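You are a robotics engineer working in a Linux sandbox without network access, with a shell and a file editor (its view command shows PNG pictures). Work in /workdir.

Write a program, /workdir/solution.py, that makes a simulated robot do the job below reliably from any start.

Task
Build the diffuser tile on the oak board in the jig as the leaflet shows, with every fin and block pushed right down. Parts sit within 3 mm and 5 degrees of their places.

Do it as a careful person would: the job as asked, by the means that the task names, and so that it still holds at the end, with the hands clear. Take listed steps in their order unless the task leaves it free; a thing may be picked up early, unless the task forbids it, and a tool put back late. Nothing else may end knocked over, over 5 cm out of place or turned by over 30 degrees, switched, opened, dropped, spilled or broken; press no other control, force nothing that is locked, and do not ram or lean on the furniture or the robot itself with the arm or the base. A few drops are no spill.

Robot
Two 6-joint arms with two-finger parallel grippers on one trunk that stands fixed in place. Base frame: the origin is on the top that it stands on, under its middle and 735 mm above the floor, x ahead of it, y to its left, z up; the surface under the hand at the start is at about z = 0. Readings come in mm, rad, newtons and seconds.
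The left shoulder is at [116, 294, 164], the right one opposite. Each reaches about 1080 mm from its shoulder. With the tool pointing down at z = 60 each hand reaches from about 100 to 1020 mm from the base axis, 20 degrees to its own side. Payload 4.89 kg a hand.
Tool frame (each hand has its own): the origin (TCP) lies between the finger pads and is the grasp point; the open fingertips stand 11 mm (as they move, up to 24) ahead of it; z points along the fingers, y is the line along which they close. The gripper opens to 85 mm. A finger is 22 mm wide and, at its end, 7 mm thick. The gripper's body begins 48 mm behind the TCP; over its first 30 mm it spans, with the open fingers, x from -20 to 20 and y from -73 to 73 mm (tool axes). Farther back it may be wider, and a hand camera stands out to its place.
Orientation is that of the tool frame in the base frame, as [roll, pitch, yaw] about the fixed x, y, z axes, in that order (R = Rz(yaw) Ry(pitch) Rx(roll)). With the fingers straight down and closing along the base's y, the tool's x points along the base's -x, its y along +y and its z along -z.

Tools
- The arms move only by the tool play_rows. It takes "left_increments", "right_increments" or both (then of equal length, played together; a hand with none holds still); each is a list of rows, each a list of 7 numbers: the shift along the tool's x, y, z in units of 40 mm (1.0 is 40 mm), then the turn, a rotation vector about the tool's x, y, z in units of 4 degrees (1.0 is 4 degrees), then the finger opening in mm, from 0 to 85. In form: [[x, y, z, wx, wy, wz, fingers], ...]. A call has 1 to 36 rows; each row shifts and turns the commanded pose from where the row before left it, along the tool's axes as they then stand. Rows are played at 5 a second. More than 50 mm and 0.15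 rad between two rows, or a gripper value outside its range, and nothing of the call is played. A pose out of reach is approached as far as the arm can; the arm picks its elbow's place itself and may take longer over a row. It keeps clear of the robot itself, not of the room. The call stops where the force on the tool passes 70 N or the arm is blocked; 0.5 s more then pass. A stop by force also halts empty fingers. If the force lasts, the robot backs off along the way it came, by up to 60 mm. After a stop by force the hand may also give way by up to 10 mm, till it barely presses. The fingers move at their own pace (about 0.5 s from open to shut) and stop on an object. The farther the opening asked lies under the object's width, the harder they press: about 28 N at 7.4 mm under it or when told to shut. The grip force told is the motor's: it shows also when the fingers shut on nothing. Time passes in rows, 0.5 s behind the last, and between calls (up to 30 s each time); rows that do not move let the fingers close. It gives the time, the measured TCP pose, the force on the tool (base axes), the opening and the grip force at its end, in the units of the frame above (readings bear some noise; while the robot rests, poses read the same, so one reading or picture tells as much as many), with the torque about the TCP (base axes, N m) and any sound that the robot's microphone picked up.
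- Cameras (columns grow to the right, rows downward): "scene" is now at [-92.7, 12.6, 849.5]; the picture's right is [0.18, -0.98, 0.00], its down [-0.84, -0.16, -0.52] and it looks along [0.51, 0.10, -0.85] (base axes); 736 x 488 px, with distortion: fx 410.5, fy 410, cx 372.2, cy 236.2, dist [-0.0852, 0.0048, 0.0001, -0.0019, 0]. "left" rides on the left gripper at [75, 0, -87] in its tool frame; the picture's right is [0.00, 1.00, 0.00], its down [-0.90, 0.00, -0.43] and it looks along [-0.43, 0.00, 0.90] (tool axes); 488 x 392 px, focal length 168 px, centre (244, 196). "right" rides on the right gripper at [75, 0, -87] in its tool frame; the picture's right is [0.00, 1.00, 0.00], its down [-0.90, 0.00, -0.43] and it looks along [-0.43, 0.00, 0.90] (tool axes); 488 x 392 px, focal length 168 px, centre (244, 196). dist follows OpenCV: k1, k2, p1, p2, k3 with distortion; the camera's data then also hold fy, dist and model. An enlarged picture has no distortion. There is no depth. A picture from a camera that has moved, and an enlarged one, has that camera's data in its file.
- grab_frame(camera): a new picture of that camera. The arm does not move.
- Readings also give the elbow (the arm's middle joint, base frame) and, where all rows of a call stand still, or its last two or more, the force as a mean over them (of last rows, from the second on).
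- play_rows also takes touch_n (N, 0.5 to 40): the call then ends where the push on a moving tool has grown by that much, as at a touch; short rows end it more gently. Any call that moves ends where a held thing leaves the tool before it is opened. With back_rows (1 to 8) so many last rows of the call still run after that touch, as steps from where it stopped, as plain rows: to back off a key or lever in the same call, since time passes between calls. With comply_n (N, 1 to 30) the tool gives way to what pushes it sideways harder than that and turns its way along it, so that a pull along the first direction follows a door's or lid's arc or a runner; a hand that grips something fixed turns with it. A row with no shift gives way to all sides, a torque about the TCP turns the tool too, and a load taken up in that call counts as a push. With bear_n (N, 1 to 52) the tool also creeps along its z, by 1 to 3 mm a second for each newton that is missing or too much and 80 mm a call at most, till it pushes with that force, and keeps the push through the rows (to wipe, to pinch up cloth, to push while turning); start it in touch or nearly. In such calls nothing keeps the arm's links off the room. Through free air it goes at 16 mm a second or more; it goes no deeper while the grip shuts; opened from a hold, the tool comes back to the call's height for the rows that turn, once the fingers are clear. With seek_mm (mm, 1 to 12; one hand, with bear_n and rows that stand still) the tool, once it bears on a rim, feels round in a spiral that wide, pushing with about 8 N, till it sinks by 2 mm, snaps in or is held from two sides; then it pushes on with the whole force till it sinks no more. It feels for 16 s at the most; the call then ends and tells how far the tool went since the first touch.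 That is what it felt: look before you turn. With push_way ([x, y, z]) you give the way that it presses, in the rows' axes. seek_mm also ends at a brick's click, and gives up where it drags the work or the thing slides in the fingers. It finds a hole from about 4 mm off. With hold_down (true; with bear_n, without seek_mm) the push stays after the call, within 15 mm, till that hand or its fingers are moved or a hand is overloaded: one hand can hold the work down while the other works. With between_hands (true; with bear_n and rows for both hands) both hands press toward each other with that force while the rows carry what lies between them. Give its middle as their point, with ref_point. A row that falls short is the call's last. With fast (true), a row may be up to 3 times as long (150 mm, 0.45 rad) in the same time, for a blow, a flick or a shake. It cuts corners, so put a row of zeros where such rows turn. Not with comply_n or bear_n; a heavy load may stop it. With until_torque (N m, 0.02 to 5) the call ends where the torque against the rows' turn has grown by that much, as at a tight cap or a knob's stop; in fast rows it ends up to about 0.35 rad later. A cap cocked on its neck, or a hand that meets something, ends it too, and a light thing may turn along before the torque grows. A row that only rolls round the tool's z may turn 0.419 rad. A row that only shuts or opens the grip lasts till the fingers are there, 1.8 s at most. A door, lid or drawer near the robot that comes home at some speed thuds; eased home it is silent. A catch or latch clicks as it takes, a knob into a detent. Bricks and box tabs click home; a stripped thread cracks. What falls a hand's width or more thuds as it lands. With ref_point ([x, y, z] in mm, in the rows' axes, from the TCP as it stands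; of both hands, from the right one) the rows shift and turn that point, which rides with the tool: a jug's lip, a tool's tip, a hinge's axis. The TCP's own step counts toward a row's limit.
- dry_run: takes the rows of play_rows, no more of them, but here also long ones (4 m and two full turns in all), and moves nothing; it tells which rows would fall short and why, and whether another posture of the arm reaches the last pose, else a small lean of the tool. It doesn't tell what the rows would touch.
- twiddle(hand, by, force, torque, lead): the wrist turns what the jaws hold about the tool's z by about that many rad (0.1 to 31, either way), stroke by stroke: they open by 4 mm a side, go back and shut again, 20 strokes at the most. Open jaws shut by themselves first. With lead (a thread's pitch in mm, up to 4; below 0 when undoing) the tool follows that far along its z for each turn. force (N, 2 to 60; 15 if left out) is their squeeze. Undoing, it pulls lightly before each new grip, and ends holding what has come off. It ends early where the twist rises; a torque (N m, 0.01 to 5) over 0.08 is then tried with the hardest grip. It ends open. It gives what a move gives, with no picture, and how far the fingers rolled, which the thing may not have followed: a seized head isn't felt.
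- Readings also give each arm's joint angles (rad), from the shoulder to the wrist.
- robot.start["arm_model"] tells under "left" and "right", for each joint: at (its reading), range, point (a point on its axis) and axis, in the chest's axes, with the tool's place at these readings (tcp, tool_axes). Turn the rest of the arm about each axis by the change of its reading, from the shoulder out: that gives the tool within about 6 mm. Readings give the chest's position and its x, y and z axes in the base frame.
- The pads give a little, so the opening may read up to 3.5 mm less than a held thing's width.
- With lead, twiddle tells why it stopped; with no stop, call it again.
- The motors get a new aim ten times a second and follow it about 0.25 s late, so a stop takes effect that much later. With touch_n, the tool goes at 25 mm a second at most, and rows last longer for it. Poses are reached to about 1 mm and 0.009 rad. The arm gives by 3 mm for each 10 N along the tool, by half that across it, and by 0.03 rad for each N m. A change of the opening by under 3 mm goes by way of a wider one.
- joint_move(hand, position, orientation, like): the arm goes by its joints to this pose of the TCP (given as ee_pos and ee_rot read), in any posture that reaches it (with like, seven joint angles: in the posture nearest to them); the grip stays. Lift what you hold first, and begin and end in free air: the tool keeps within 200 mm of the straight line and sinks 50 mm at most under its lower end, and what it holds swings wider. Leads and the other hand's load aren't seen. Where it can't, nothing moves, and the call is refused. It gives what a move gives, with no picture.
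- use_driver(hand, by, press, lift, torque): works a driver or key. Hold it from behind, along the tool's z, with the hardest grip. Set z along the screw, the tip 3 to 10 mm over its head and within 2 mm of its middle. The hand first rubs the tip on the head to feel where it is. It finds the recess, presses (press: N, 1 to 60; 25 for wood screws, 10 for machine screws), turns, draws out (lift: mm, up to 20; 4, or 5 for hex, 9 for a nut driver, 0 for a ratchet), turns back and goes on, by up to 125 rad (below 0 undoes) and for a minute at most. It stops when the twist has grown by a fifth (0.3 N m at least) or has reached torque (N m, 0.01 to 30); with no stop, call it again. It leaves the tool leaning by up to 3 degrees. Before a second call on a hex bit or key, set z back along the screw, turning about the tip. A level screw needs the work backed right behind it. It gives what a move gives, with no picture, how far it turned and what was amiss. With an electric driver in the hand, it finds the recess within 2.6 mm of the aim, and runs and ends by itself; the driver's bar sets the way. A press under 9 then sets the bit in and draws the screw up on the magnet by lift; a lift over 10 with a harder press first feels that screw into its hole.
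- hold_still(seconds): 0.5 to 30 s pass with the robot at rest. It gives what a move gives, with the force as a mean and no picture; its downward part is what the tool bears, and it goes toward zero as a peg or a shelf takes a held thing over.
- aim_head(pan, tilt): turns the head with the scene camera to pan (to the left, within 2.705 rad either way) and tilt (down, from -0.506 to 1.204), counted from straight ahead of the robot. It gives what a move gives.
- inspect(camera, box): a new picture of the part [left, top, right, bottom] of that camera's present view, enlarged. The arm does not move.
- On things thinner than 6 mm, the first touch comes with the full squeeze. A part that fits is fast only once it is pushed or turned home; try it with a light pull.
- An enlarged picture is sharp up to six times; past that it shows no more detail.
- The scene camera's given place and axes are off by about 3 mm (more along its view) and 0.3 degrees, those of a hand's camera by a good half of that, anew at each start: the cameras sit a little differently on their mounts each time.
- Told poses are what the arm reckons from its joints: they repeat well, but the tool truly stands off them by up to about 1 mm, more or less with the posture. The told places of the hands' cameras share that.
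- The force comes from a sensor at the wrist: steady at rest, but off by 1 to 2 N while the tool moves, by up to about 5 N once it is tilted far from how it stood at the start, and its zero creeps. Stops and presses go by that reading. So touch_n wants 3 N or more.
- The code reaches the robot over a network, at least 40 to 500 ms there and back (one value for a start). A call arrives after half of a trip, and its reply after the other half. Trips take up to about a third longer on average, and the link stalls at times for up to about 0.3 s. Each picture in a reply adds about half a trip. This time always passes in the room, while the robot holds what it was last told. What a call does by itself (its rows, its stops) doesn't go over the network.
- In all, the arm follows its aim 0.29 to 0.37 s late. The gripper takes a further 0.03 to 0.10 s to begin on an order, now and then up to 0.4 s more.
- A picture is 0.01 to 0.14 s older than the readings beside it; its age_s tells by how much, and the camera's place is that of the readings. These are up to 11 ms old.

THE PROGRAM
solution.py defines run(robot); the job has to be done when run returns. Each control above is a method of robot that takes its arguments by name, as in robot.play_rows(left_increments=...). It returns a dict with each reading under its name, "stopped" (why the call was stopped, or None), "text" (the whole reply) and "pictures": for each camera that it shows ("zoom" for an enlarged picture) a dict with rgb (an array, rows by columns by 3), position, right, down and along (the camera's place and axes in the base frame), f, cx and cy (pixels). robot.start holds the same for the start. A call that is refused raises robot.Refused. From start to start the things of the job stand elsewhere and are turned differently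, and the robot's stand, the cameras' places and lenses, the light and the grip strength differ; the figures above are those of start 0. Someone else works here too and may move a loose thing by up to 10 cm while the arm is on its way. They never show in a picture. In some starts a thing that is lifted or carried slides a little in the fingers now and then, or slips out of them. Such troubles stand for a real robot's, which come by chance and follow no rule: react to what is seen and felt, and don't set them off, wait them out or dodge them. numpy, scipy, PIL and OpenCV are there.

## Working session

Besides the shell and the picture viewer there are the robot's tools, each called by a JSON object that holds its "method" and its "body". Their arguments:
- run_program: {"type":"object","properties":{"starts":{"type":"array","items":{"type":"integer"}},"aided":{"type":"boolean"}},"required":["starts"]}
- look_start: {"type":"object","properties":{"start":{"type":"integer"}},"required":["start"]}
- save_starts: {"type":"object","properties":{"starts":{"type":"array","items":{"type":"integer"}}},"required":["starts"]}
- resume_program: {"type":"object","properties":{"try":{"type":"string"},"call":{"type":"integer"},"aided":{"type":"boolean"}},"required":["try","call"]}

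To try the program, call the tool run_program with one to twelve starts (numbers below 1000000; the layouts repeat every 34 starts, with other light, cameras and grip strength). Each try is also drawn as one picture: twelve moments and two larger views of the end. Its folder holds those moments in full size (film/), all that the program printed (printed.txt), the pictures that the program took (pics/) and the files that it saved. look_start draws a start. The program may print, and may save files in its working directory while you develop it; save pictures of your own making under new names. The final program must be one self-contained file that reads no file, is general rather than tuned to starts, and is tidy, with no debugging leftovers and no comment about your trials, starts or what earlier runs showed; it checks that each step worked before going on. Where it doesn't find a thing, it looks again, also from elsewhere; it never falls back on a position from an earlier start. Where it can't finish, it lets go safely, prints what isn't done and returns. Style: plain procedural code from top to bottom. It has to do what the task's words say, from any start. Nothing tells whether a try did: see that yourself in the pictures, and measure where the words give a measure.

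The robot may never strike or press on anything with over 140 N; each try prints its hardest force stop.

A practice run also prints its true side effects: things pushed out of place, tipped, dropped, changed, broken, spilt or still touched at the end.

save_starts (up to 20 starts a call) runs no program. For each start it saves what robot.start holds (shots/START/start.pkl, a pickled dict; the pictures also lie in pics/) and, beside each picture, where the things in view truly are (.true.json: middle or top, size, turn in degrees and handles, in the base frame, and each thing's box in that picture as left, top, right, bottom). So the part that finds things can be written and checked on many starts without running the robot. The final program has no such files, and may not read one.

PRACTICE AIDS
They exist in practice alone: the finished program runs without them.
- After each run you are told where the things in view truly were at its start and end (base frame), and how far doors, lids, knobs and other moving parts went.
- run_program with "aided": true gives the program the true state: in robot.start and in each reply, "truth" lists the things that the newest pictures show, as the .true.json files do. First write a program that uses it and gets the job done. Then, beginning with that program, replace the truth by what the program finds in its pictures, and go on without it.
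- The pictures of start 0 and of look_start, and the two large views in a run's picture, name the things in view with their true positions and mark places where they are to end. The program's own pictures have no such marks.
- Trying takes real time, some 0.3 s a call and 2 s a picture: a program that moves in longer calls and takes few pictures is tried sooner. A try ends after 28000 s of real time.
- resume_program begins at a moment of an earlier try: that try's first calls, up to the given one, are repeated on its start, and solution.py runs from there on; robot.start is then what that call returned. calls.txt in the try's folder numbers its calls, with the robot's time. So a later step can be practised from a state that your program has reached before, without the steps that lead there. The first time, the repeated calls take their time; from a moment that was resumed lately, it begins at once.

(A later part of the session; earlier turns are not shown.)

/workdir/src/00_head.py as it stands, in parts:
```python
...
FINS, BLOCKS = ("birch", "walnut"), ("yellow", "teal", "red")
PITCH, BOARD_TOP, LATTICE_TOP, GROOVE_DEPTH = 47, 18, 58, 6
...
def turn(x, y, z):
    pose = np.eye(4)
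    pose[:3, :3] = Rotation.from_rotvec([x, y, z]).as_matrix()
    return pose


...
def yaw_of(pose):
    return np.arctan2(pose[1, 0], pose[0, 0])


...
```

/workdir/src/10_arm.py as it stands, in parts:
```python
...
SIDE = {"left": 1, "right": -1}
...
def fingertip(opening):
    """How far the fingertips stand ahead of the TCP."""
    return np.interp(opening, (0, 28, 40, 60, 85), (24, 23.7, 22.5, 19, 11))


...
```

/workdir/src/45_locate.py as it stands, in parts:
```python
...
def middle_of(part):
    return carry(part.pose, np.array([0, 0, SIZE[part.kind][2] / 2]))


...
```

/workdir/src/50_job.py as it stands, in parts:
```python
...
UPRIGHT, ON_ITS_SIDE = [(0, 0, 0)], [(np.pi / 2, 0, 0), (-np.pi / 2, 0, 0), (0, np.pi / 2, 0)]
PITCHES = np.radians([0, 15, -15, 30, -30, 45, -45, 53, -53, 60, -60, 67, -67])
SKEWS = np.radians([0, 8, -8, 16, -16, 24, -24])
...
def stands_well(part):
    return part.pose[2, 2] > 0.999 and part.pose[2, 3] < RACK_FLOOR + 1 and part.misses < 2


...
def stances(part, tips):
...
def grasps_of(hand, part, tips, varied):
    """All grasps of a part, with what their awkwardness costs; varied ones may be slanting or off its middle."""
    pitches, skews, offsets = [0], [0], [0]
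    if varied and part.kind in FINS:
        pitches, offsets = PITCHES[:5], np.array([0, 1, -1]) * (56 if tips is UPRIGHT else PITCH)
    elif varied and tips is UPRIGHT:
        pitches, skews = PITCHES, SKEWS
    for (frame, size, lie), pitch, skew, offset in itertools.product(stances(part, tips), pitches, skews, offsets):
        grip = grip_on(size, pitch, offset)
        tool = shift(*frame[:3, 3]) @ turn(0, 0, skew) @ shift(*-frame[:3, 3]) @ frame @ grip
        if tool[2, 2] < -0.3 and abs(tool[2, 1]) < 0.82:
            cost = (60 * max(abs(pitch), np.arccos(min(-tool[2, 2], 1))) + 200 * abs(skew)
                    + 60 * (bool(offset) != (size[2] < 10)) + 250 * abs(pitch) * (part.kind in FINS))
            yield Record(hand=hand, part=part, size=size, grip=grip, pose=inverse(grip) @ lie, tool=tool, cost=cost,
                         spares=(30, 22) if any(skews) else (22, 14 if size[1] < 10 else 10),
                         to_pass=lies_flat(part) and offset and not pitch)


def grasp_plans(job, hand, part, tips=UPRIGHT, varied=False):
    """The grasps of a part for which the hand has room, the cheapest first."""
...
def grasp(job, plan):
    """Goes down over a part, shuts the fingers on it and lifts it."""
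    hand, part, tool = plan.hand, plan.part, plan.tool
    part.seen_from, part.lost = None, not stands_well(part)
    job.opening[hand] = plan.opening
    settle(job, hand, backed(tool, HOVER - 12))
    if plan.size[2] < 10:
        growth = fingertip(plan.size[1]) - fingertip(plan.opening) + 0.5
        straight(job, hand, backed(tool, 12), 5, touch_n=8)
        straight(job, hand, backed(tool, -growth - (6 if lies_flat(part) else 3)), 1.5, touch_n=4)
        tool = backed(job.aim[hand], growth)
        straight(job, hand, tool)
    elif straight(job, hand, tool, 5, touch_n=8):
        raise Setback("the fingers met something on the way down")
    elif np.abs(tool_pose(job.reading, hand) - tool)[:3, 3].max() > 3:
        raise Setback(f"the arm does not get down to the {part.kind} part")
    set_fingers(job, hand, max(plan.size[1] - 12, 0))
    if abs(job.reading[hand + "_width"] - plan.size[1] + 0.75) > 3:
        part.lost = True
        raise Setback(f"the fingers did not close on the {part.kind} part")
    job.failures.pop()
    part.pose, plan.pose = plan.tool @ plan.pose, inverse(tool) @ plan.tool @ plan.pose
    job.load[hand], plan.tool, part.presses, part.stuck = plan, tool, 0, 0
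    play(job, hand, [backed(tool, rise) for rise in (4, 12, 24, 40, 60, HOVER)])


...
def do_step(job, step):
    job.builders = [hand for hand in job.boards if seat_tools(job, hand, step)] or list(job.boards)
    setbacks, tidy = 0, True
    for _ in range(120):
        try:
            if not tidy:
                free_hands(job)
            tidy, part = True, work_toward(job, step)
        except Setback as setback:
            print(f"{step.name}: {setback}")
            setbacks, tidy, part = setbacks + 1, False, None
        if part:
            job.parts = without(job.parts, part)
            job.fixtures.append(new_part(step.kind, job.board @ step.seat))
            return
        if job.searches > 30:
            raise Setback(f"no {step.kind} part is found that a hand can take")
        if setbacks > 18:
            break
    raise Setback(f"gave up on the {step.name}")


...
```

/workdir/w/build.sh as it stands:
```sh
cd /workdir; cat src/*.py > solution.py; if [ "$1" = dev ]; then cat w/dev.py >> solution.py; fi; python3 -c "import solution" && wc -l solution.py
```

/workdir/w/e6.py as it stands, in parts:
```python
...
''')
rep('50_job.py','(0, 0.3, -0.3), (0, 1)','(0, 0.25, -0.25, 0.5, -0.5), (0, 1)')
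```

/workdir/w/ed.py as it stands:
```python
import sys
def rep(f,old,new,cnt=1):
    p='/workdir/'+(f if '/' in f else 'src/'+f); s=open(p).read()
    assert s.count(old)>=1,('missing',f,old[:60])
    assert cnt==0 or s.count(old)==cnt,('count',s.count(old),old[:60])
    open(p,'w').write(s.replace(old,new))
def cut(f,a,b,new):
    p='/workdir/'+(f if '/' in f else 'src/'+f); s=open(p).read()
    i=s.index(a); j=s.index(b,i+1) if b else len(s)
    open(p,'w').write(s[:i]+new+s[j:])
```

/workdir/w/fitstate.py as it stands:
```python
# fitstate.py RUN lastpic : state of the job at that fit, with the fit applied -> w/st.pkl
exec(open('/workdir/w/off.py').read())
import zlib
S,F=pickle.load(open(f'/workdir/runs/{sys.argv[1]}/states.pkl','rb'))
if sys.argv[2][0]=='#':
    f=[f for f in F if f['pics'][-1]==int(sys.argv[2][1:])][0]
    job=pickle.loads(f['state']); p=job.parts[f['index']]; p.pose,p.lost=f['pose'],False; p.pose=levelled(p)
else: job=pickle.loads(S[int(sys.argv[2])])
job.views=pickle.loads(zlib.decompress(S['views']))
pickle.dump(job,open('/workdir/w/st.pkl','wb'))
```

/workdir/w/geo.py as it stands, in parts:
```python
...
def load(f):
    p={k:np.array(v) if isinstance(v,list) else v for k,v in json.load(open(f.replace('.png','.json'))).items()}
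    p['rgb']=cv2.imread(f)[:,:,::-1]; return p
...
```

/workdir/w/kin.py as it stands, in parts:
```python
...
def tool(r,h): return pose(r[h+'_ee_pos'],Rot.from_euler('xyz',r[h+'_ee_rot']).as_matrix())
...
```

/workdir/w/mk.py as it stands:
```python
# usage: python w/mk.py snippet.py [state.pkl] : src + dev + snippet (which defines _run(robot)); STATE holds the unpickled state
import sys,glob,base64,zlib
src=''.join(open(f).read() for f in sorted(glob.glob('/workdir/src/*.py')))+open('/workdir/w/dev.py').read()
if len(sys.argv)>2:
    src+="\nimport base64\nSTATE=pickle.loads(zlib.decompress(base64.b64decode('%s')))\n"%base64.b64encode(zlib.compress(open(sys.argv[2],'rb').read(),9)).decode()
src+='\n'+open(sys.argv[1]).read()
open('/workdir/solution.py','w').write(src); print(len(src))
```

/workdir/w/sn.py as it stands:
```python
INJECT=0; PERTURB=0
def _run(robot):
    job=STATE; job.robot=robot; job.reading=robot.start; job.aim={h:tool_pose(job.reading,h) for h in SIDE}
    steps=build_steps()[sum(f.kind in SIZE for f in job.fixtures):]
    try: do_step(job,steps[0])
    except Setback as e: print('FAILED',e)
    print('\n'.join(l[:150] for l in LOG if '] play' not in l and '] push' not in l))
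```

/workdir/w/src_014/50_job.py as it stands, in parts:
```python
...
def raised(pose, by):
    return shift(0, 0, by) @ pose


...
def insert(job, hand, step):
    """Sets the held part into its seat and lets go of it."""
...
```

View /workdir/w/o.png

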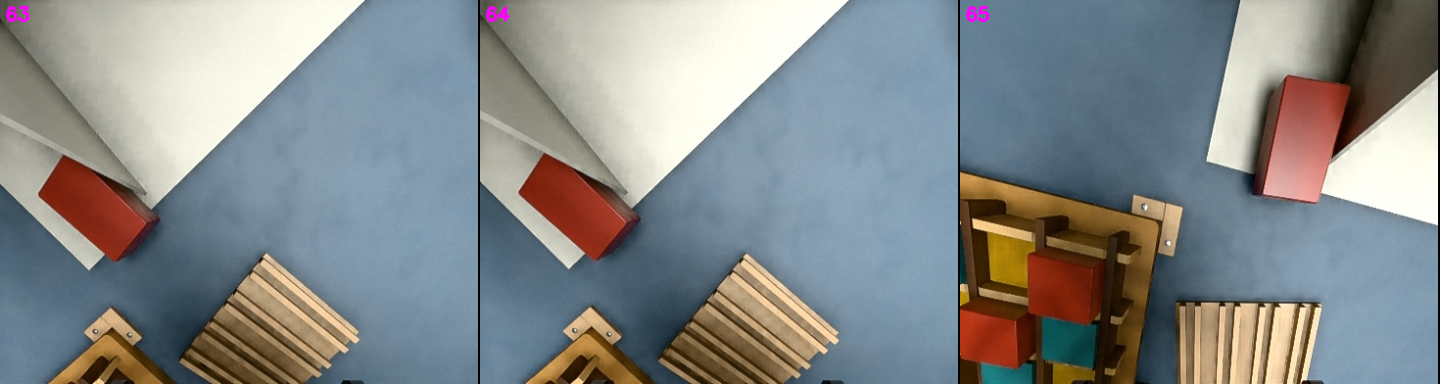

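```bash
cd /workdir && grep -v "] play\|] push" runs/040_start5008/log.txt | awk '/birch fin 2 done/{f=1} f{print} /birch fin 3 done/{exit}' | cut -c1-190; grep -B3 -A2 "did not close on the red\|met something\|did not close on the yellow\|did not close on the teal\|caught on" runs/040_*/log.txt | grep -v "] play" | cut -c6-230
```

```text
[112  260.9] press_home birch fin 2 done
[122  271.9] fit_part #30 birch score 0.53 mid [ 254.1 -205.5   26.8] yaw -18 tilt 60 TRUE ([254.0, -206.0, 27.0], -18.0, 60)
[129  288.6] fit_part #33 birch score 0.55 mid [ 254.4 -205.7   27.5] yaw -18 tilt 60 TRUE ([254.0, -206.0, 27.0], -18.0, 60)
[133  313.2] make_room b(257.2,-141.8,16.0,-18.3) err[-3.  45.2  0.5] -0 | b(244.5,-223.9,6.0,161.5) err[-1.5  4.1 -0. ] -0
[139  323.5] fit_part #36 birch score 0.51 mid [ 253.3 -205.9   26.8] yaw -18 tilt 63 TRUE ([254.0, -206.0, 27.0], -18.0, 61)
[143  344.3] make_room b(256.4,-141.6,16.4,-18.1) err[-4.1 44.9 -0.2] -0 | b(244.5,-223.9,6.0,161.5) err[-1.5  4.1 -1. ] -0
[150  355.6] fit_part #39 birch score 0.50 mid [ 254.  -206.4   26.9] yaw -18 tilt 63 TRUE ([254.0, -206.0, 27.0], -18.0, 61)
[155  378.1] make_room b(257.2,-142.0,16.5,-18.4) err[-3.2 39.5 -0.1] -0 | b(244.5,-223.9,6.0,161.5) err[-1.5 -1.9 -1. ] -0
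[163  390.5] fit_part #42 birch score 0.49 mid [ 254.  -200.1   27.6] yaw -18 tilt 64 TRUE ([254.0, -201.0, 27.0], -18.0, 61)
[167  410.8] make_room b(257.3,-135.6,17.5,-18.4) err[-3.2 45.8  1.6] -0 | b(244.5,-223.9,6.0,161.5) err[-1.5 -0.9 -1. ] -0
[174  422.1] fit_part #45 birch score 0.52 mid [ 253.7 -200.9   26.8] yaw 162 tilt 64 TRUE ([254.0, -201.0, 26.0], -18.0, 62)
[178  443.0] make_room b(256.8,-136.4,16.7,161.8) err[-3.7 45.   0.8] -0 | b(244.5,-223.9,6.0,161.5) err[-1.5  0.1 -2. ] -0
[186  454.5] fit_part #48 birch score 0.50 mid [ 253.1 -201.1   26.6] yaw -18 tilt 64 TRUE ([254.0, -201.0, 26.0], -18.0, 64)
[192  470.0] fit_part #51 birch score 0.22 mid [ 244.7 -227.5   33.7] yaw -18 tilt 3 TRUE ([246.0, -224.0, 31.0], -18.0, 15)
[198  485.4] fit_part #54 birch score 0.31 mid [ 245.1 -227.2   31.7] yaw 162 tilt 5 TRUE ([246.0, -224.0, 31.0], -18.0, 15)
[202  504.4] SETBACK in play stopped in row 4 (left hand): the held thing left the tool; the commanded pose is now the measured one [('left', '(291.7,-242.3,84.1,71.8)', 59.2)]
[210  517.0] fit_part #57 birch score 0.23 mid [ 278.6 -238.3   31.9] yaw -19 tilt 4 TRUE ([280.0, -234.0, 31.0], -19.0, 14)
[216  533.7] fit_part #60 birch score 0.22 mid [ 279.5 -239.4   32.5] yaw 161 tilt 4 TRUE ([280.0, -234.0, 31.0], -19.0, 14)
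[222  547.6] fit_part #63 birch score 0.27 mid [ 278.7 -237.6   31. ] yaw -19 tilt 5 TRUE ([280.0, -234.0, 31.0], -19.0, 14)
[232  579.6] SETBACK in grasp the fingers did not close on the birch part [('right', '(213.4,-173.4,54.8,161.9)', 37.2)]
[244  603.0] fit_part #66 birch score 0.52 mid [ 269.7 -204.9   27.9] yaw 160 tilt 61 TRUE ([270.0, -205.0, 27.0], -19.0, 60)
[252  631.6] SETBACK in grasp the fingers did not close on the birch part [('right', '(229.9,-176.1,52.9,160.4)', 33.5)]
[262  654.3] fit_part #69 birch score 0.46 mid [ 269.7 -204.8   27.3] yaw 160 tilt 59 TRUE ([270.0, -205.0, 27.0], -19.0, 60)
[269  681.6] SETBACK in grasp the fingers did not close on the birch part [('right', '(320.5,-206.4,51.5,160.7)', 33.5)]
[280  704.1] fit_part #72 birch score 0.46 mid [ 269.6 -204.8   27.6] yaw -19 tilt 59 TRUE ([270.0, -205.0, 27.0], -19.0, 60)
[288  734.0] SETBACK in grasp the fingers did not close on the birch part [('right', '(274.3,-191.4,50.8,160.8)', 38.5)]
[300  758.8] fit_part #75 birch score 0.43 mid [ 271.7 -201.4   31.4] yaw -20 tilt 46 TRUE ([272.0, -201.0, 30.0], -20.0, 46)
[305  779.7] grasp l birch [167.   6.  46.] (265.0,-219.7,49.9,-20.0) tilt 46 open 20.0 gap 5 w 6.0 RELAY
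[310  792.2] set_down l (405.4,-354.6,49.9,41.0)
[312  793.5] look_closely #76 l b(415.5,-346.6,0.0,-138.9) err[-0.5 -0.6  0. ] 0
[316  802.3] grasp l birch [167.   6.  46.] (415.5,-346.6,49.9,41.1) tilt 0 open 28.0 gap 13 w 6.0 
[325  817.5] press_home birch fin 3 done
040_start5008/log.txt-[524 1219.8] push tips -0.1 at 12
040_start5008/log.txt-[525 1221.0] press_home teal block of the back row done
040_start5008/log.txt-[530 1232.6] look_closely #95 l r(87.4,-191.7,0.0,55.9) err[ 0.4  0.3 -0. ] -0
040_start5008/log.txt:[533 1239.1] SETBACK in grasp the fingers did not close on the red part [('left', '(87.4,-191.7,71.5,145.9)', 28.5)]
040_start5008/log.txt-[541 1250.5] fit_part #98 red score 0.61 mid [ 123.7 -252.3   32.4] yaw 143 tilt 0 TRUE ([124.0, -252.0, 32.0], -39.0, 0)
040_start5008/log.txt-[545 1261.1] look_closely #99 l r(123.5,-252.8,0.0,50.6) err[-0.5 -0.8  0. ] -0

040_start6037/log.txt-[237  481.1] push tips 0.2 at 12
040_start6037/log.txt-[238  482.2] press_home walnut fin 4 done
040_start6037/log.txt-[242  487.5] look_closely #30 l y(895.1,190.5,0.0,32.9) err[ 0.1  0.5 -0. ] -0
040_start6037/log.txt:[245  494.0] SETBACK in grasp the fingers did not close on the yellow part [('left', '(895.1,190.5,33.5,122.9)', 28.1)]
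040_start6037/log.txt-[253  506.5] fit_part #33 yellow score 0.93 mid [853.4 136.3  12.8] yaw 34 tilt 177 TRUE ([853.0, 136.0, 13.0], -146.0, 0)
040_start6037/log.txt-[256  513.6] look_closely #34 l y(853.5,136.4,0.0,34.6) err[ 0.5  0.4 -0. ] 1

040_start6040/log.txt-[213  437.2] push tips 0.1 at 12
040_start6040/log.txt-[214  438.4] press_home walnut fin 4 done
040_start6040/log.txt-[218  451.7] look_closely #31 r y(190.1,192.7,0.0,53.2) err[-701.9  260.7    0. ] -3
040_start6040/log.txt:[220  459.6] SETBACK in grasp the fingers met something on the way down [('right', '(190.4,192.2,41.2,-127.0)', 70.5)]
040_start6040/log.txt-[225  474.0] look_closely #32 l NOT SEEN yellow(190.1,192.7,0.0,53.2){'name': 'short yellow block', 'centre': [892.0, -68.0, 13.0], 'size': [40.0, 40.0, 26.0], 'yaw': 146.0, 'tilt': 0, 'foot_top_z': [0.0
040_start6040/log.txt-[227  478.4] look_closely #33 l y(228.9,151.8,0.0,56.5) err[-663.1  219.8   -0. ] 1

040_start6041/log.txt-[329  637.3] push left 10.1 f [0.3 0.3 1.3]
040_start6041/log.txt:[329  637.3] SETBACK in insert_block the red block of the middle row caught on the rim [('left', '(529.9,75.1,96.8,-89.8)', 40.1)]

040_start6042/log.txt-[391  779.1] push tips 0.2 at 12
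040_start6042/log.txt-[392  780.5] press_home yellow block of the front row done
040_start6042/log.txt-[395  784.9] look_closely #45 l t(111.1,54.9,0.0,17.3) err[-0.9 -0.1  0. ] 1
040_start6042/log.txt:[398  791.6] SETBACK in grasp the fingers did not close on the teal part [('left', '(111.1,54.9,53.5,17.3)', 28.3)]
040_start6042/log.txt-[405  804.0] fit_part #48 teal score 0.68 mid [111.4 -25.   20.3] yaw 22 tilt 1 TRUE ([112.0, -24.0, 23.0], -158.0, 0)
040_start6042/log.txt-[407  812.1] look_closely #49 l t(112.0,-23.9,0.0,22.5) err[0.  0.1 0. ] 0
```

```bash
cd /workdir && cat > w/e1.py <<'EOF'
import sys; sys.path.insert(0,'/workdir/w')
from ed import *
rep('50_job.py','''        growth = fingertip(plan.size[1]) - fingertip(plan.opening) + 0.5
''','''        # The fingers reach further as they shut, but on a slope the lower one also climbs away from the table.
        climb = (plan.opening - plan.size[1]) / 2 * abs(tool[2, 1])
        growth = max(fingertip(plan.size[1]) - fingertip(plan.opening) - climb, 0) + 0.5
''')
EOF
python w/e1.py; python w/fitstate.py 040_start6032 '#52' && python w/mk.py w/sn.py w/st.pkl
```

```text
155933
```

{"method": "resume_program", "body": {"try": "040_start6032", "call": 355, "aided": true}}

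```text
start 6032: the program ran to its end; ended at 992 s after 106 calls; force stops 0; side effects: none; picture: runs/041_start6032/film.png
truly, at the start (base frame, mm): birch fin middle [798.0, 246.0, 29.0], turned 148.0 degrees; walnut fin middle [358.0, 131.0, 26.0], turned -91.0 degrees; birch fin middle [779.0, 215.0, 29.0], turned 148.0 degrees; walnut fin middle [322.0, 132.0, 26.0], turned -91.0 degrees; birch fin middle [760.0, 184.0, 29.0], turned 148.0 degrees; walnut fin middle [286.0, 132.0, 26.0], turned -91.0 degrees; birch fin middle [741.0, 154.0, 29.0], turned 148.0 degrees; walnut fin middle [250.0, 133.0, 26.0], turned -91.0 degrees; medium teal block middle [322.0, -16.0, 23.0], turned -144.0 degrees; short yellow block middle [926.0, 112.0, 13.0], turned -147.0 degrees; tall red block middle [119.0, 96.0, 32.0], turned 166.0 degrees; short yellow block middle [936.0, 6.0, 13.0], turned -161.0 degrees; tall red block middle [232.0, -8.0, 32.0], turned 88.0 degrees; medium teal block middle [164.0, 24.0, 23.0], turned 177.0 degrees; tall red block middle [823.0, 58.0, 32.0], turned -158.0 degrees; medium teal block middle [189.0, 245.0, 23.0], turned -180.0 degrees
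truly, at the end (base frame, mm): birch fin middle [531.0, 146.0, 35.0], turned 180.0 degrees; walnut fin middle [601.0, 75.0, 38.0], turned -90.0 degrees; birch fin middle [531.0, 99.0, 35.0], turned 180.0 degrees; walnut fin middle [554.0, 75.0, 38.0], turned -90.0 degrees; birch fin middle [531.0, 52.0, 35.0], turned 0.0 degrees; walnut fin middle [507.0, 75.0, 38.0], turned -90.0 degrees; birch fin middle [531.0, 5.0, 35.0], turned 0.0 degrees; walnut fin middle [460.0, 75.0, 38.0], turned 90.0 degrees; medium teal block middle [322.0, -16.0, 23.0], turned -144.0 degrees; tall red block middle [119.0, 96.0, 32.0], turned 166.0 degrees; short yellow block middle [936.0, 6.0, 13.0], turned -161.0 degrees; tall red block middle [232.0, -8.0, 32.0], turned 88.0 degrees; medium teal block middle [164.0, 24.0, 23.0], turned 177.0 degrees; tall red block middle [823.0, 58.0, 32.0], turned -158.0 degrees; medium teal block middle [189.0, 245.0, 23.0], turned -180.0 degrees; short yellow block middle [90.0, 222.0, 13.0], turned 135.0 degrees
walnut fin 4: the fingers did not close on the walnut part
walnut fin 4: the fingers did not close on the walnut part
walnut fin 4: the fingers did not close on the walnut part
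[  7  758.9] SETBACK in grasp the fingers did not close on the walnut part [('left', '(407.1,139.2,34.3,86.4)', 28.4)]
[ 15  772.5] fit_part #2 walnut score 0.78 mid [412.7  86.4   8. ] yaw -90 tilt 106 TRUE ([412.0, 87.0, 8.0], -90.0, 105)
[ 21  791.6] SETBACK in grasp the fingers did not close on the walnut part [('left', '(405.7,126.7,33.8,93.9)', 28.4)]
[ 29  804.5] fit_part #5 walnut score 0.76 mid [413.4  86.2   8.1] yaw 90 tilt 106 TRUE ([413.0, 86.0, 8.0], -91.0, 105)
[ 36  829.3] SETBACK in grasp the fingers did not close on the walnut part [('right', '(408.5,134.4,31.0,-90.5)', 28.1)]
[ 46  847.8] fit_part #8 walnut score 0.76 mid [415.2  86.3   8.6] yaw 90 tilt 110 TRUE ([415.0, 86.0, 8.0], -90.0, 107)
[ 54  871.0] grasp l walnut [167.  40.   6.] (407.8,86.5,30.6,89.9) tilt 20 open 50.0 gap 0 w 40.0 RELAY
[ 60  884.8] set_down l (531.0,285.3,26.5,162.8)
[ 66  893.4] fit_part #11 walnut score 0.89 mid [532.  284.5   3.2] yaw 162 tilt 92 TRUE ([532.0, 285.0, 3.0], -17.0, 90)
[ 73  915.8] grasp l walnut [167.  40.   6.] (577.0,269.8,23.4,162.4) tilt 0 open 62.0 gap 7 w 40.0 RELAY
[ 88  955.8] set_down r (440.9,315.2,43.9,-129.3)
[ 88  955.8] hand_over from left 
[ 92  965.5] look_closely #12 l w(439.4,315.3,-0.0,50.7) err[ 0.4  0.3 -0. ] -0
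[ 96  973.5] grasp l walnut [167.   6.  40.] (439.4,315.3,43.9,-129.3) tilt 0 open 28.0 gap 19 w 6.1 
[106  992.4] press_home walnut fin 4 done
calls 106 pics 13 [106  992.4]
```

```bash
cd /workdir && cat > w/e1.py <<'EOF'
import sys; sys.path.insert(0,'/workdir/w')
from ed import *
rep('50_job.py','''    pitches, skews, offsets = [0], [0], [0]
    if varied and part.kind in FINS:
        pitches, offsets = PITCHES[:5], np.array([0, 1, -1]) * (56 if tips is UPRIGHT else PITCH)
    elif varied and tips is UPRIGHT:
        pitches, skews = PITCHES, SKEWS
    for (frame, size, lie), pitch, skew, offset in itertools.product(stances(part, tips), pitches, skews, offsets):
''','''    boxes, pitches, skews, offsets = list(stances(part, tips)), [0], [0], [0]
    if varied and part.kind in FINS:
        pitches, offsets = PITCHES[:5], (0, 56, -56) if tips is UPRIGHT else (0, PITCH, -PITCH)
    elif varied and tips is UPRIGHT:
        pitches, skews = PITCHES, SKEWS
    for frame, size, lie in list(boxes):
        slope = frame[2, 1]
        if size[2] < 10 and frame[2, 2] > 0.9 and abs(slope) > 0.1:
            # A fin that lies aslant gives more hold to level fingers, down at its lower edge, if both find room.
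            boxes.append((raised(frame, -abs(slope) * size[1] / 2) @ turn(-np.arcsin(slope), 0, 0), size, lie))
            offsets = (0, PITCH, -PITCH, 72, -72)
    for (frame, size, lie), pitch, skew, offset in itertools.product(boxes, pitches, skews, offsets):
''')
rep('50_job.py','for _ in range(120):','for _ in range(180):')
rep('50_job.py','setbacks > 18','setbacks > 30')
EOF
python w/e1.py; cat > w/t60.py <<'EOF'
exec(open('/workdir/w/off.py').read())
import subprocess
for run,pic in eval(sys.argv[1]):
    subprocess.run(['python','/workdir/w/fitstate.py',run,pic])
    job=pickle.load(open('/workdir/w/st.pkl','rb'))
    for part in job.parts:
        if not stands_well(part):
            t=time.time(); plans=sorted([p for h in SIDE for p in grasp_plans(job,h,part,ON_ITS_SIDE,True)],key=lambda p:p.cost)
            print(run,part.kind,middle_of(part),np.degrees(yaw_of(part.pose)),time.time()-t)
            for p in plans[:8]: print("  ",p.hand,p.opening,p.tool[:3,3],p.tool[2,:3].round(2).tolist(),round(p.gap,1),round(p.cost))
EOF
python w/t60.py "[('040_start6032','#76'),('040_start6032','#61'),('040_start6032','#52')]"; python w/v1.py 040_start6032 "[50,51,52]" 3 480
```

```text
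040_start6032 walnut [413.6 199.5   7.7] -91.73081846170786 0.3466777801513672
   left 62.0 [416.5 271.4  26.5] [-0.0, -0.0, -1.0] 7.1 -36
   left 62.0 [415.8 246.4  26.5] [-0.0, -0.0, -1.0] 7.1 -34
   left 62.0 [416.5 271.4  26.5] [0.0, 0.0, -1.0] 7.1 -17
   left 62.0 [415.8 246.4  26.5] [0.0, 0.0, -1.0] 7.1 -15
   left 62.0 [410.1 271.6  30.5] [-0.0, -0.24, -0.97] 3.1 -10
   left 62.0 [409.4 246.6  30.5] [-0.0, -0.24, -0.97] 3.1 -8
   left 62.0 [410.1 271.6  30.5] [0.0, 0.24, -0.97] 3.1 9
   left 62.0 [409.4 246.6  30.5] [0.0, 0.24, -0.97] 3.1 11
040_start6032 walnut [412.5 122.1   7.5] -89.84996985561092 0.2876143455505371
   left 50.0 [405.8 193.9  30.5] [0.0, 0.28, -0.96] 1.3 24
   left 50.0 [405.8 193.9  30.5] [-0.0, -0.28, -0.96] 1.3 27
   right 50.0 [405.8 193.9  30.5] [-0.0, -0.28, -0.96] 1.3 60
   right 50.0 [405.8 193.9  30.5] [0.0, 0.28, -0.96] 1.3 71
   left 50.0 [405.3 188.1  32.2] [0.25, 0.28, -0.93] 1.9 92
   left 50.0 [405.3 174.8  32.1] [-0.24, 0.28, -0.93] 1.6 93
   left 50.0 [405.2 199.8  32.3] [-0.24, 0.28, -0.93] 2.0 95
   left 50.0 [405.3 174.8  32.1] [0.24, -0.28, -0.93] 1.6 95
040_start6032 walnut [412.8  87.    7.8] -89.90374496357332 0.3045525550842285
   left 50.0 [406.2 139.4  33.1] [-0.24, 0.26, -0.94] 0.1 98
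   left 50.0 [406.2 152.8  33.3] [0.26, 0.26, -0.93] 0.3 98
   left 50.0 [406.2 164.4  33.4] [-0.24, 0.26, -0.94] 0.5 100
   left 50.0 [406.2 139.4  33.1] [0.24, -0.26, -0.94] 0.1 101
   left 50.0 [406.2 164.4  33.4] [0.24, -0.26, -0.94] 0.5 102
   left 50.0 [406.2 152.8  33.3] [-0.26, -0.26, -0.93] 0.3 105
   right 50.0 [406.2 139.4  33.1] [0.24, -0.26, -0.94] 0.1 129
   right 50.0 [406.2 164.4  33.4] [0.24, -0.26, -0.94] 0.5 130
50 left [509.1  22.3 169.7] [179.8   0.2 105.4]
51 left [430.1 208.2 169.6] [-180.    -0.5 -145.6]
52 left [430.1   4.7 169.8] [179.8   0.3 145.6]
```

View /workdir/w/o.png

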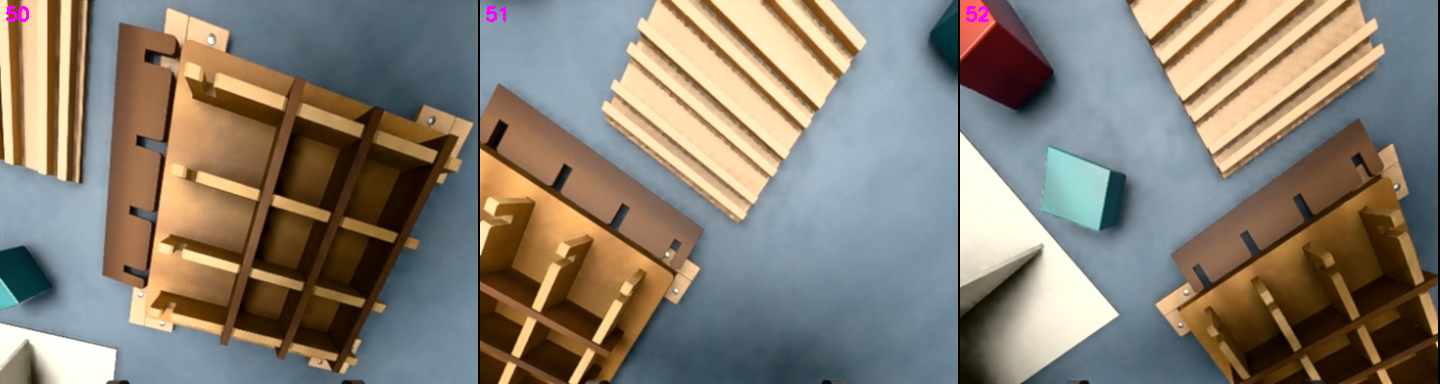

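```bash
cd /workdir && python w/fitstate.py 040_start6032 '#76' && python w/mk.py w/sn.py w/st.pkl
```

```text
157320
```

{"method": "resume_program", "body": {"try": "040_start6032", "call": 472, "aided": true}}

```text
start 6032: the program ran to its end; ended at 1165 s after 57 calls; force stops 0; side effects: none; picture: runs/042_start6032/film.png
truly, at the start (base frame, mm): birch fin middle [798.0, 246.0, 29.0], turned 148.0 degrees; walnut fin middle [358.0, 131.0, 26.0], turned -91.0 degrees; birch fin middle [779.0, 215.0, 29.0], turned 148.0 degrees; walnut fin middle [322.0, 132.0, 26.0], turned -91.0 degrees; birch fin middle [760.0, 184.0, 29.0], turned 148.0 degrees; walnut fin middle [286.0, 132.0, 26.0], turned -91.0 degrees; birch fin middle [741.0, 154.0, 29.0], turned 148.0 degrees; walnut fin middle [250.0, 133.0, 26.0], turned -91.0 degrees; medium teal block middle [322.0, -16.0, 23.0], turned -144.0 degrees; short yellow block middle [926.0, 112.0, 13.0], turned -147.0 degrees; tall red block middle [119.0, 96.0, 32.0], turned 166.0 degrees; short yellow block middle [936.0, 6.0, 13.0], turned -161.0 degrees; tall red block middle [232.0, -8.0, 32.0], turned 88.0 degrees; medium teal block middle [164.0, 24.0, 23.0], turned 177.0 degrees; tall red block middle [823.0, 58.0, 32.0], turned -158.0 degrees; medium teal block middle [189.0, 245.0, 23.0], turned -180.0 degrees
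truly, at the end (base frame, mm): birch fin middle [531.0, 145.0, 35.0], turned 180.0 degrees; walnut fin middle [602.0, 74.0, 38.0], turned -90.0 degrees; birch fin middle [531.0, 98.0, 35.0], turned 180.0 degrees; walnut fin middle [555.0, 74.0, 38.0], turned -90.0 degrees; birch fin middle [531.0, 51.0, 35.0], turned 0.0 degrees; walnut fin middle [508.0, 75.0, 38.0], turned -90.0 degrees; birch fin middle [531.0, 4.0, 35.0], turned 0.0 degrees; walnut fin middle [460.0, 75.0, 38.0], turned 90.0 degrees; medium teal block middle [322.0, -16.0, 23.0], turned -144.0 degrees; tall red block middle [119.0, 96.0, 32.0], turned 166.0 degrees; short yellow block middle [936.0, 6.0, 13.0], turned -161.0 degrees; tall red block middle [232.0, -8.0, 32.0], turned 88.0 degrees; medium teal block middle [164.0, 24.0, 23.0], turned 177.0 degrees; tall red block middle [823.0, 58.0, 32.0], turned -158.0 degrees; medium teal block middle [189.0, 245.0, 23.0], turned -180.0 degrees; short yellow block middle [90.0, 222.0, 13.0], turned 135.0 degrees
[  7 1048.2] grasp l walnut [167.  40.   6.] (416.5,271.4,23.5,-91.7) tilt 0 open 62.0 gap 7 w 39.6 RELAY
[ 12 1060.3] set_down l (473.4,328.6,26.5,-36.9)
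[ 18 1067.7] fit_part #2 walnut score 0.90 mid [530.9 285.6   2.6] yaw 143 tilt 92 TRUE ([531.0, 286.0, 3.0], -37.0, 90)
[ 25 1089.9] grasp l walnut [167.  40.   6.] (493.1,313.3,23.3,143.5) tilt 0 open 62.0 gap 7 w 40.0 RELAY
[ 38 1126.7] set_down r (440.9,315.2,43.9,-124.7)
[ 38 1126.7] hand_over from left 
[ 43 1137.3] look_closely #3 l w(441.2,314.6,0.0,55.1) err[ 0.2 -0.4  0. ] 0
[ 47 1146.0] grasp l walnut [167.   6.  40.] (441.2,314.6,43.9,-124.9) tilt 0 open 28.0 gap 19 w 6.1 
[ 57 1164.9] press_home walnut fin 4 done
calls 57 pics 4 [ 57 1164.9]
```

```bash
cd /workdir && sh w/build.sh && awk 'length>120' solution.py | wc -l && python w/unused.py && grep -n "#" solution.py | grep -v "^[0-9]*:# ----" && grep -n "print(\|open(\|pickle\|truth" solution.py; python - <<'EOF'
import re
s=open('/workdir/solution.py').read()
print('triple blank', len(re.findall(r'\n\n\n\n',s)), 'def without 2 blanks', re.findall(r'[^\n]\n\n?def (\w+)',s))
EOF
sed -n '/^def grasps_of/,/^def onward_plans/p' solution.py
```

```text
1623 solution.py
0
unused func run
22:# The room: a door stands just beyond the table's left end, at this x of the board; elsewhere an elbow may overhang it.
94:# A posture is (heading, reach, height, pitch, lean, roll): the wrist's place in the arm's plane and its three angles.
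102:# Directions along which the outer bounds of convex things are taken; the last ones are square to a leaflet's slopes.
105:# Balls (x, y, z, radius) that fill the post of the robot's head.
364:# A hand camera's pose in the tool's frame, before it is calibrated.
977:            # The first tries keep the pose, flip it about each axis, and slide it far along its length.
1051:# A stance is the box that a part fills when one of its faces is down: its pose, its size, and the part's pose in it.
1057:# The gap that the fingers must have around a part, by how often no grasp was found for it.
1112:            # A fin that lies aslant gives more hold to level fingers, down at its lower edge, if both find room.
1242:        # The fingers reach further as they shut, but on a slope the lower one also climbs away from the table.
1320:    # What the part rests on is no obstacle to it: it may slide up onto a rack that it leans against.
1486:    # A short block that sits askew would roll onto its side if it were pressed, so it is first felt for.
1508:    job.failures.append((hand, plan.tool))  # counts against this grasp until it has worked
1557:            print(f"{step.name}: {setback}")
1603:            print(f"While clearing the hands: {setback}")
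1620:        print("The tile is built.")
1622:        print(f"Stopped: {setback}. Not done: {', '.join(step.name for step in steps)}.")
triple blank 0 def without 2 blanks ['tool_pose', 'look_closely', 'push']
def grasps_of(hand, part, tips, varied):
    """All grasps of a part, with what their awkwardness costs; varied ones may be slanting or off its middle."""
    boxes, pitches, skews, offsets = list(stances(part, tips)), [0], [0], [0]
    if varied and part.kind in FINS:
        pitches, offsets = PITCHES[:5], (0, 56, -56) if tips is UPRIGHT else (0, PITCH, -PITCH)
    elif varied and tips is UPRIGHT:
        pitches, skews = PITCHES, SKEWS
    for frame, size, lie in list(boxes):
        slope = frame[2, 1]
        if size[2] < 10 and frame[2, 2] > 0.9 and abs(slope) > 0.1:
            # A fin that lies aslant gives more hold to level fingers, down at its lower edge, if both find room.
            boxes.append((raised(frame, -abs(slope) * size[1] / 2) @ turn(-np.arcsin(slope), 0, 0), size, lie))
            offsets = (0, PITCH, -PITCH, 72, -72)
    for (frame, size, lie), pitch, skew, offset in itertools.product(boxes, pitches, skews, offsets):
        grip = grip_on(size, pitch, offset)
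        tool = shift(*frame[:3, 3]) @ turn(0, 0, skew) @ shift(*-frame[:3, 3]) @ frame @ grip
        if tool[2, 2] < -0.3 and abs(tool[2, 1]) < 0.82:
            cost = (60 * max(abs(pitch), np.arccos(min(-tool[2, 2], 1))) + 200 * abs(skew)
                    + 60 * (bool(offset) != (size[2] < 10)) + 250 * abs(pitch) * (part.kind in FINS))
            yield Record(hand=hand, part=part, size=size, grip=grip, pose=inverse(grip) @ lie, tool=tool, cost=cost,
                         spares=(30, 22) if any(skews) else (22, 14 if size[1] < 10 else 10),
                         to_pass=lies_flat(part) and offset and not pitch)


def grasp_plans(job, hand, part, tips=UPRIGHT, varied=False):
    """The grasps of a part for which the hand has room, the cheapest first."""
    plans = sorted(grasps_of(hand, part, tips, varied), key=lambda plan: plan.size[1])
    roll = posture_of(hand, job.aim[hand])[5]
    for width, group in itertools.groupby(plans, key=lambda plan: plan.size[1]):
        group = list(group)
        postures = np.array([posture_of(hand, backed(plan.tool, rise))
                             for plan in group for rise in (0, HOVER / 2, HOVER)])
        openings = np.minimum(width + np.array(group[0].spares), 85)
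        gaps = [clearance(job, hand, postures, opening, skip=part).reshape(-1, 3) for opening in openings]
        for plan, posture, wide, narrow in zip(group, postures[::3], *gaps):
            plan.opening, gap = (openings[0], wide) if wide.min() > 3 else (openings[1], narrow)
            plan.gap, plan.headroom = gap.min(), gap[2]
            plan.failures = sum(1 + (tool[:3, 0] @ plan.tool[:3, 0] > 0.9) for failed, tool in job.failures
                                if failed == hand and np.abs(tool - plan.tool).max() < 8)
            plan.cost += (0.1 * distance(plan.tool, job.aim[hand]) + 6 * abs(posture[5] - roll) + 60 * plan.failures
                          + 15 * (wide.min() <= 3) - 3 * min(plan.gap, 8) - min(plan.headroom, 25))
    plans = [plan for plan in plans if plan.gap > LEAST_GAPS[part.stuck] and plan.headroom > 1 and plan.failures < 3]
    return sorted(plans, key=lambda plan: plan.cost)


def onward_plans(job, part, pose):
```

```bash
cd /workdir && sed -i 's/# The first tries keep the pose, flip it/# The first steps keep the pose, flip it/' src/45_locate.py && sh w/build.sh && md5sum solution.py && cp solution.py w/final_a.py
```

```text
1623 solution.py
a78b87d95110a9294bb9c5fd6f510ab9  solution.py
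```

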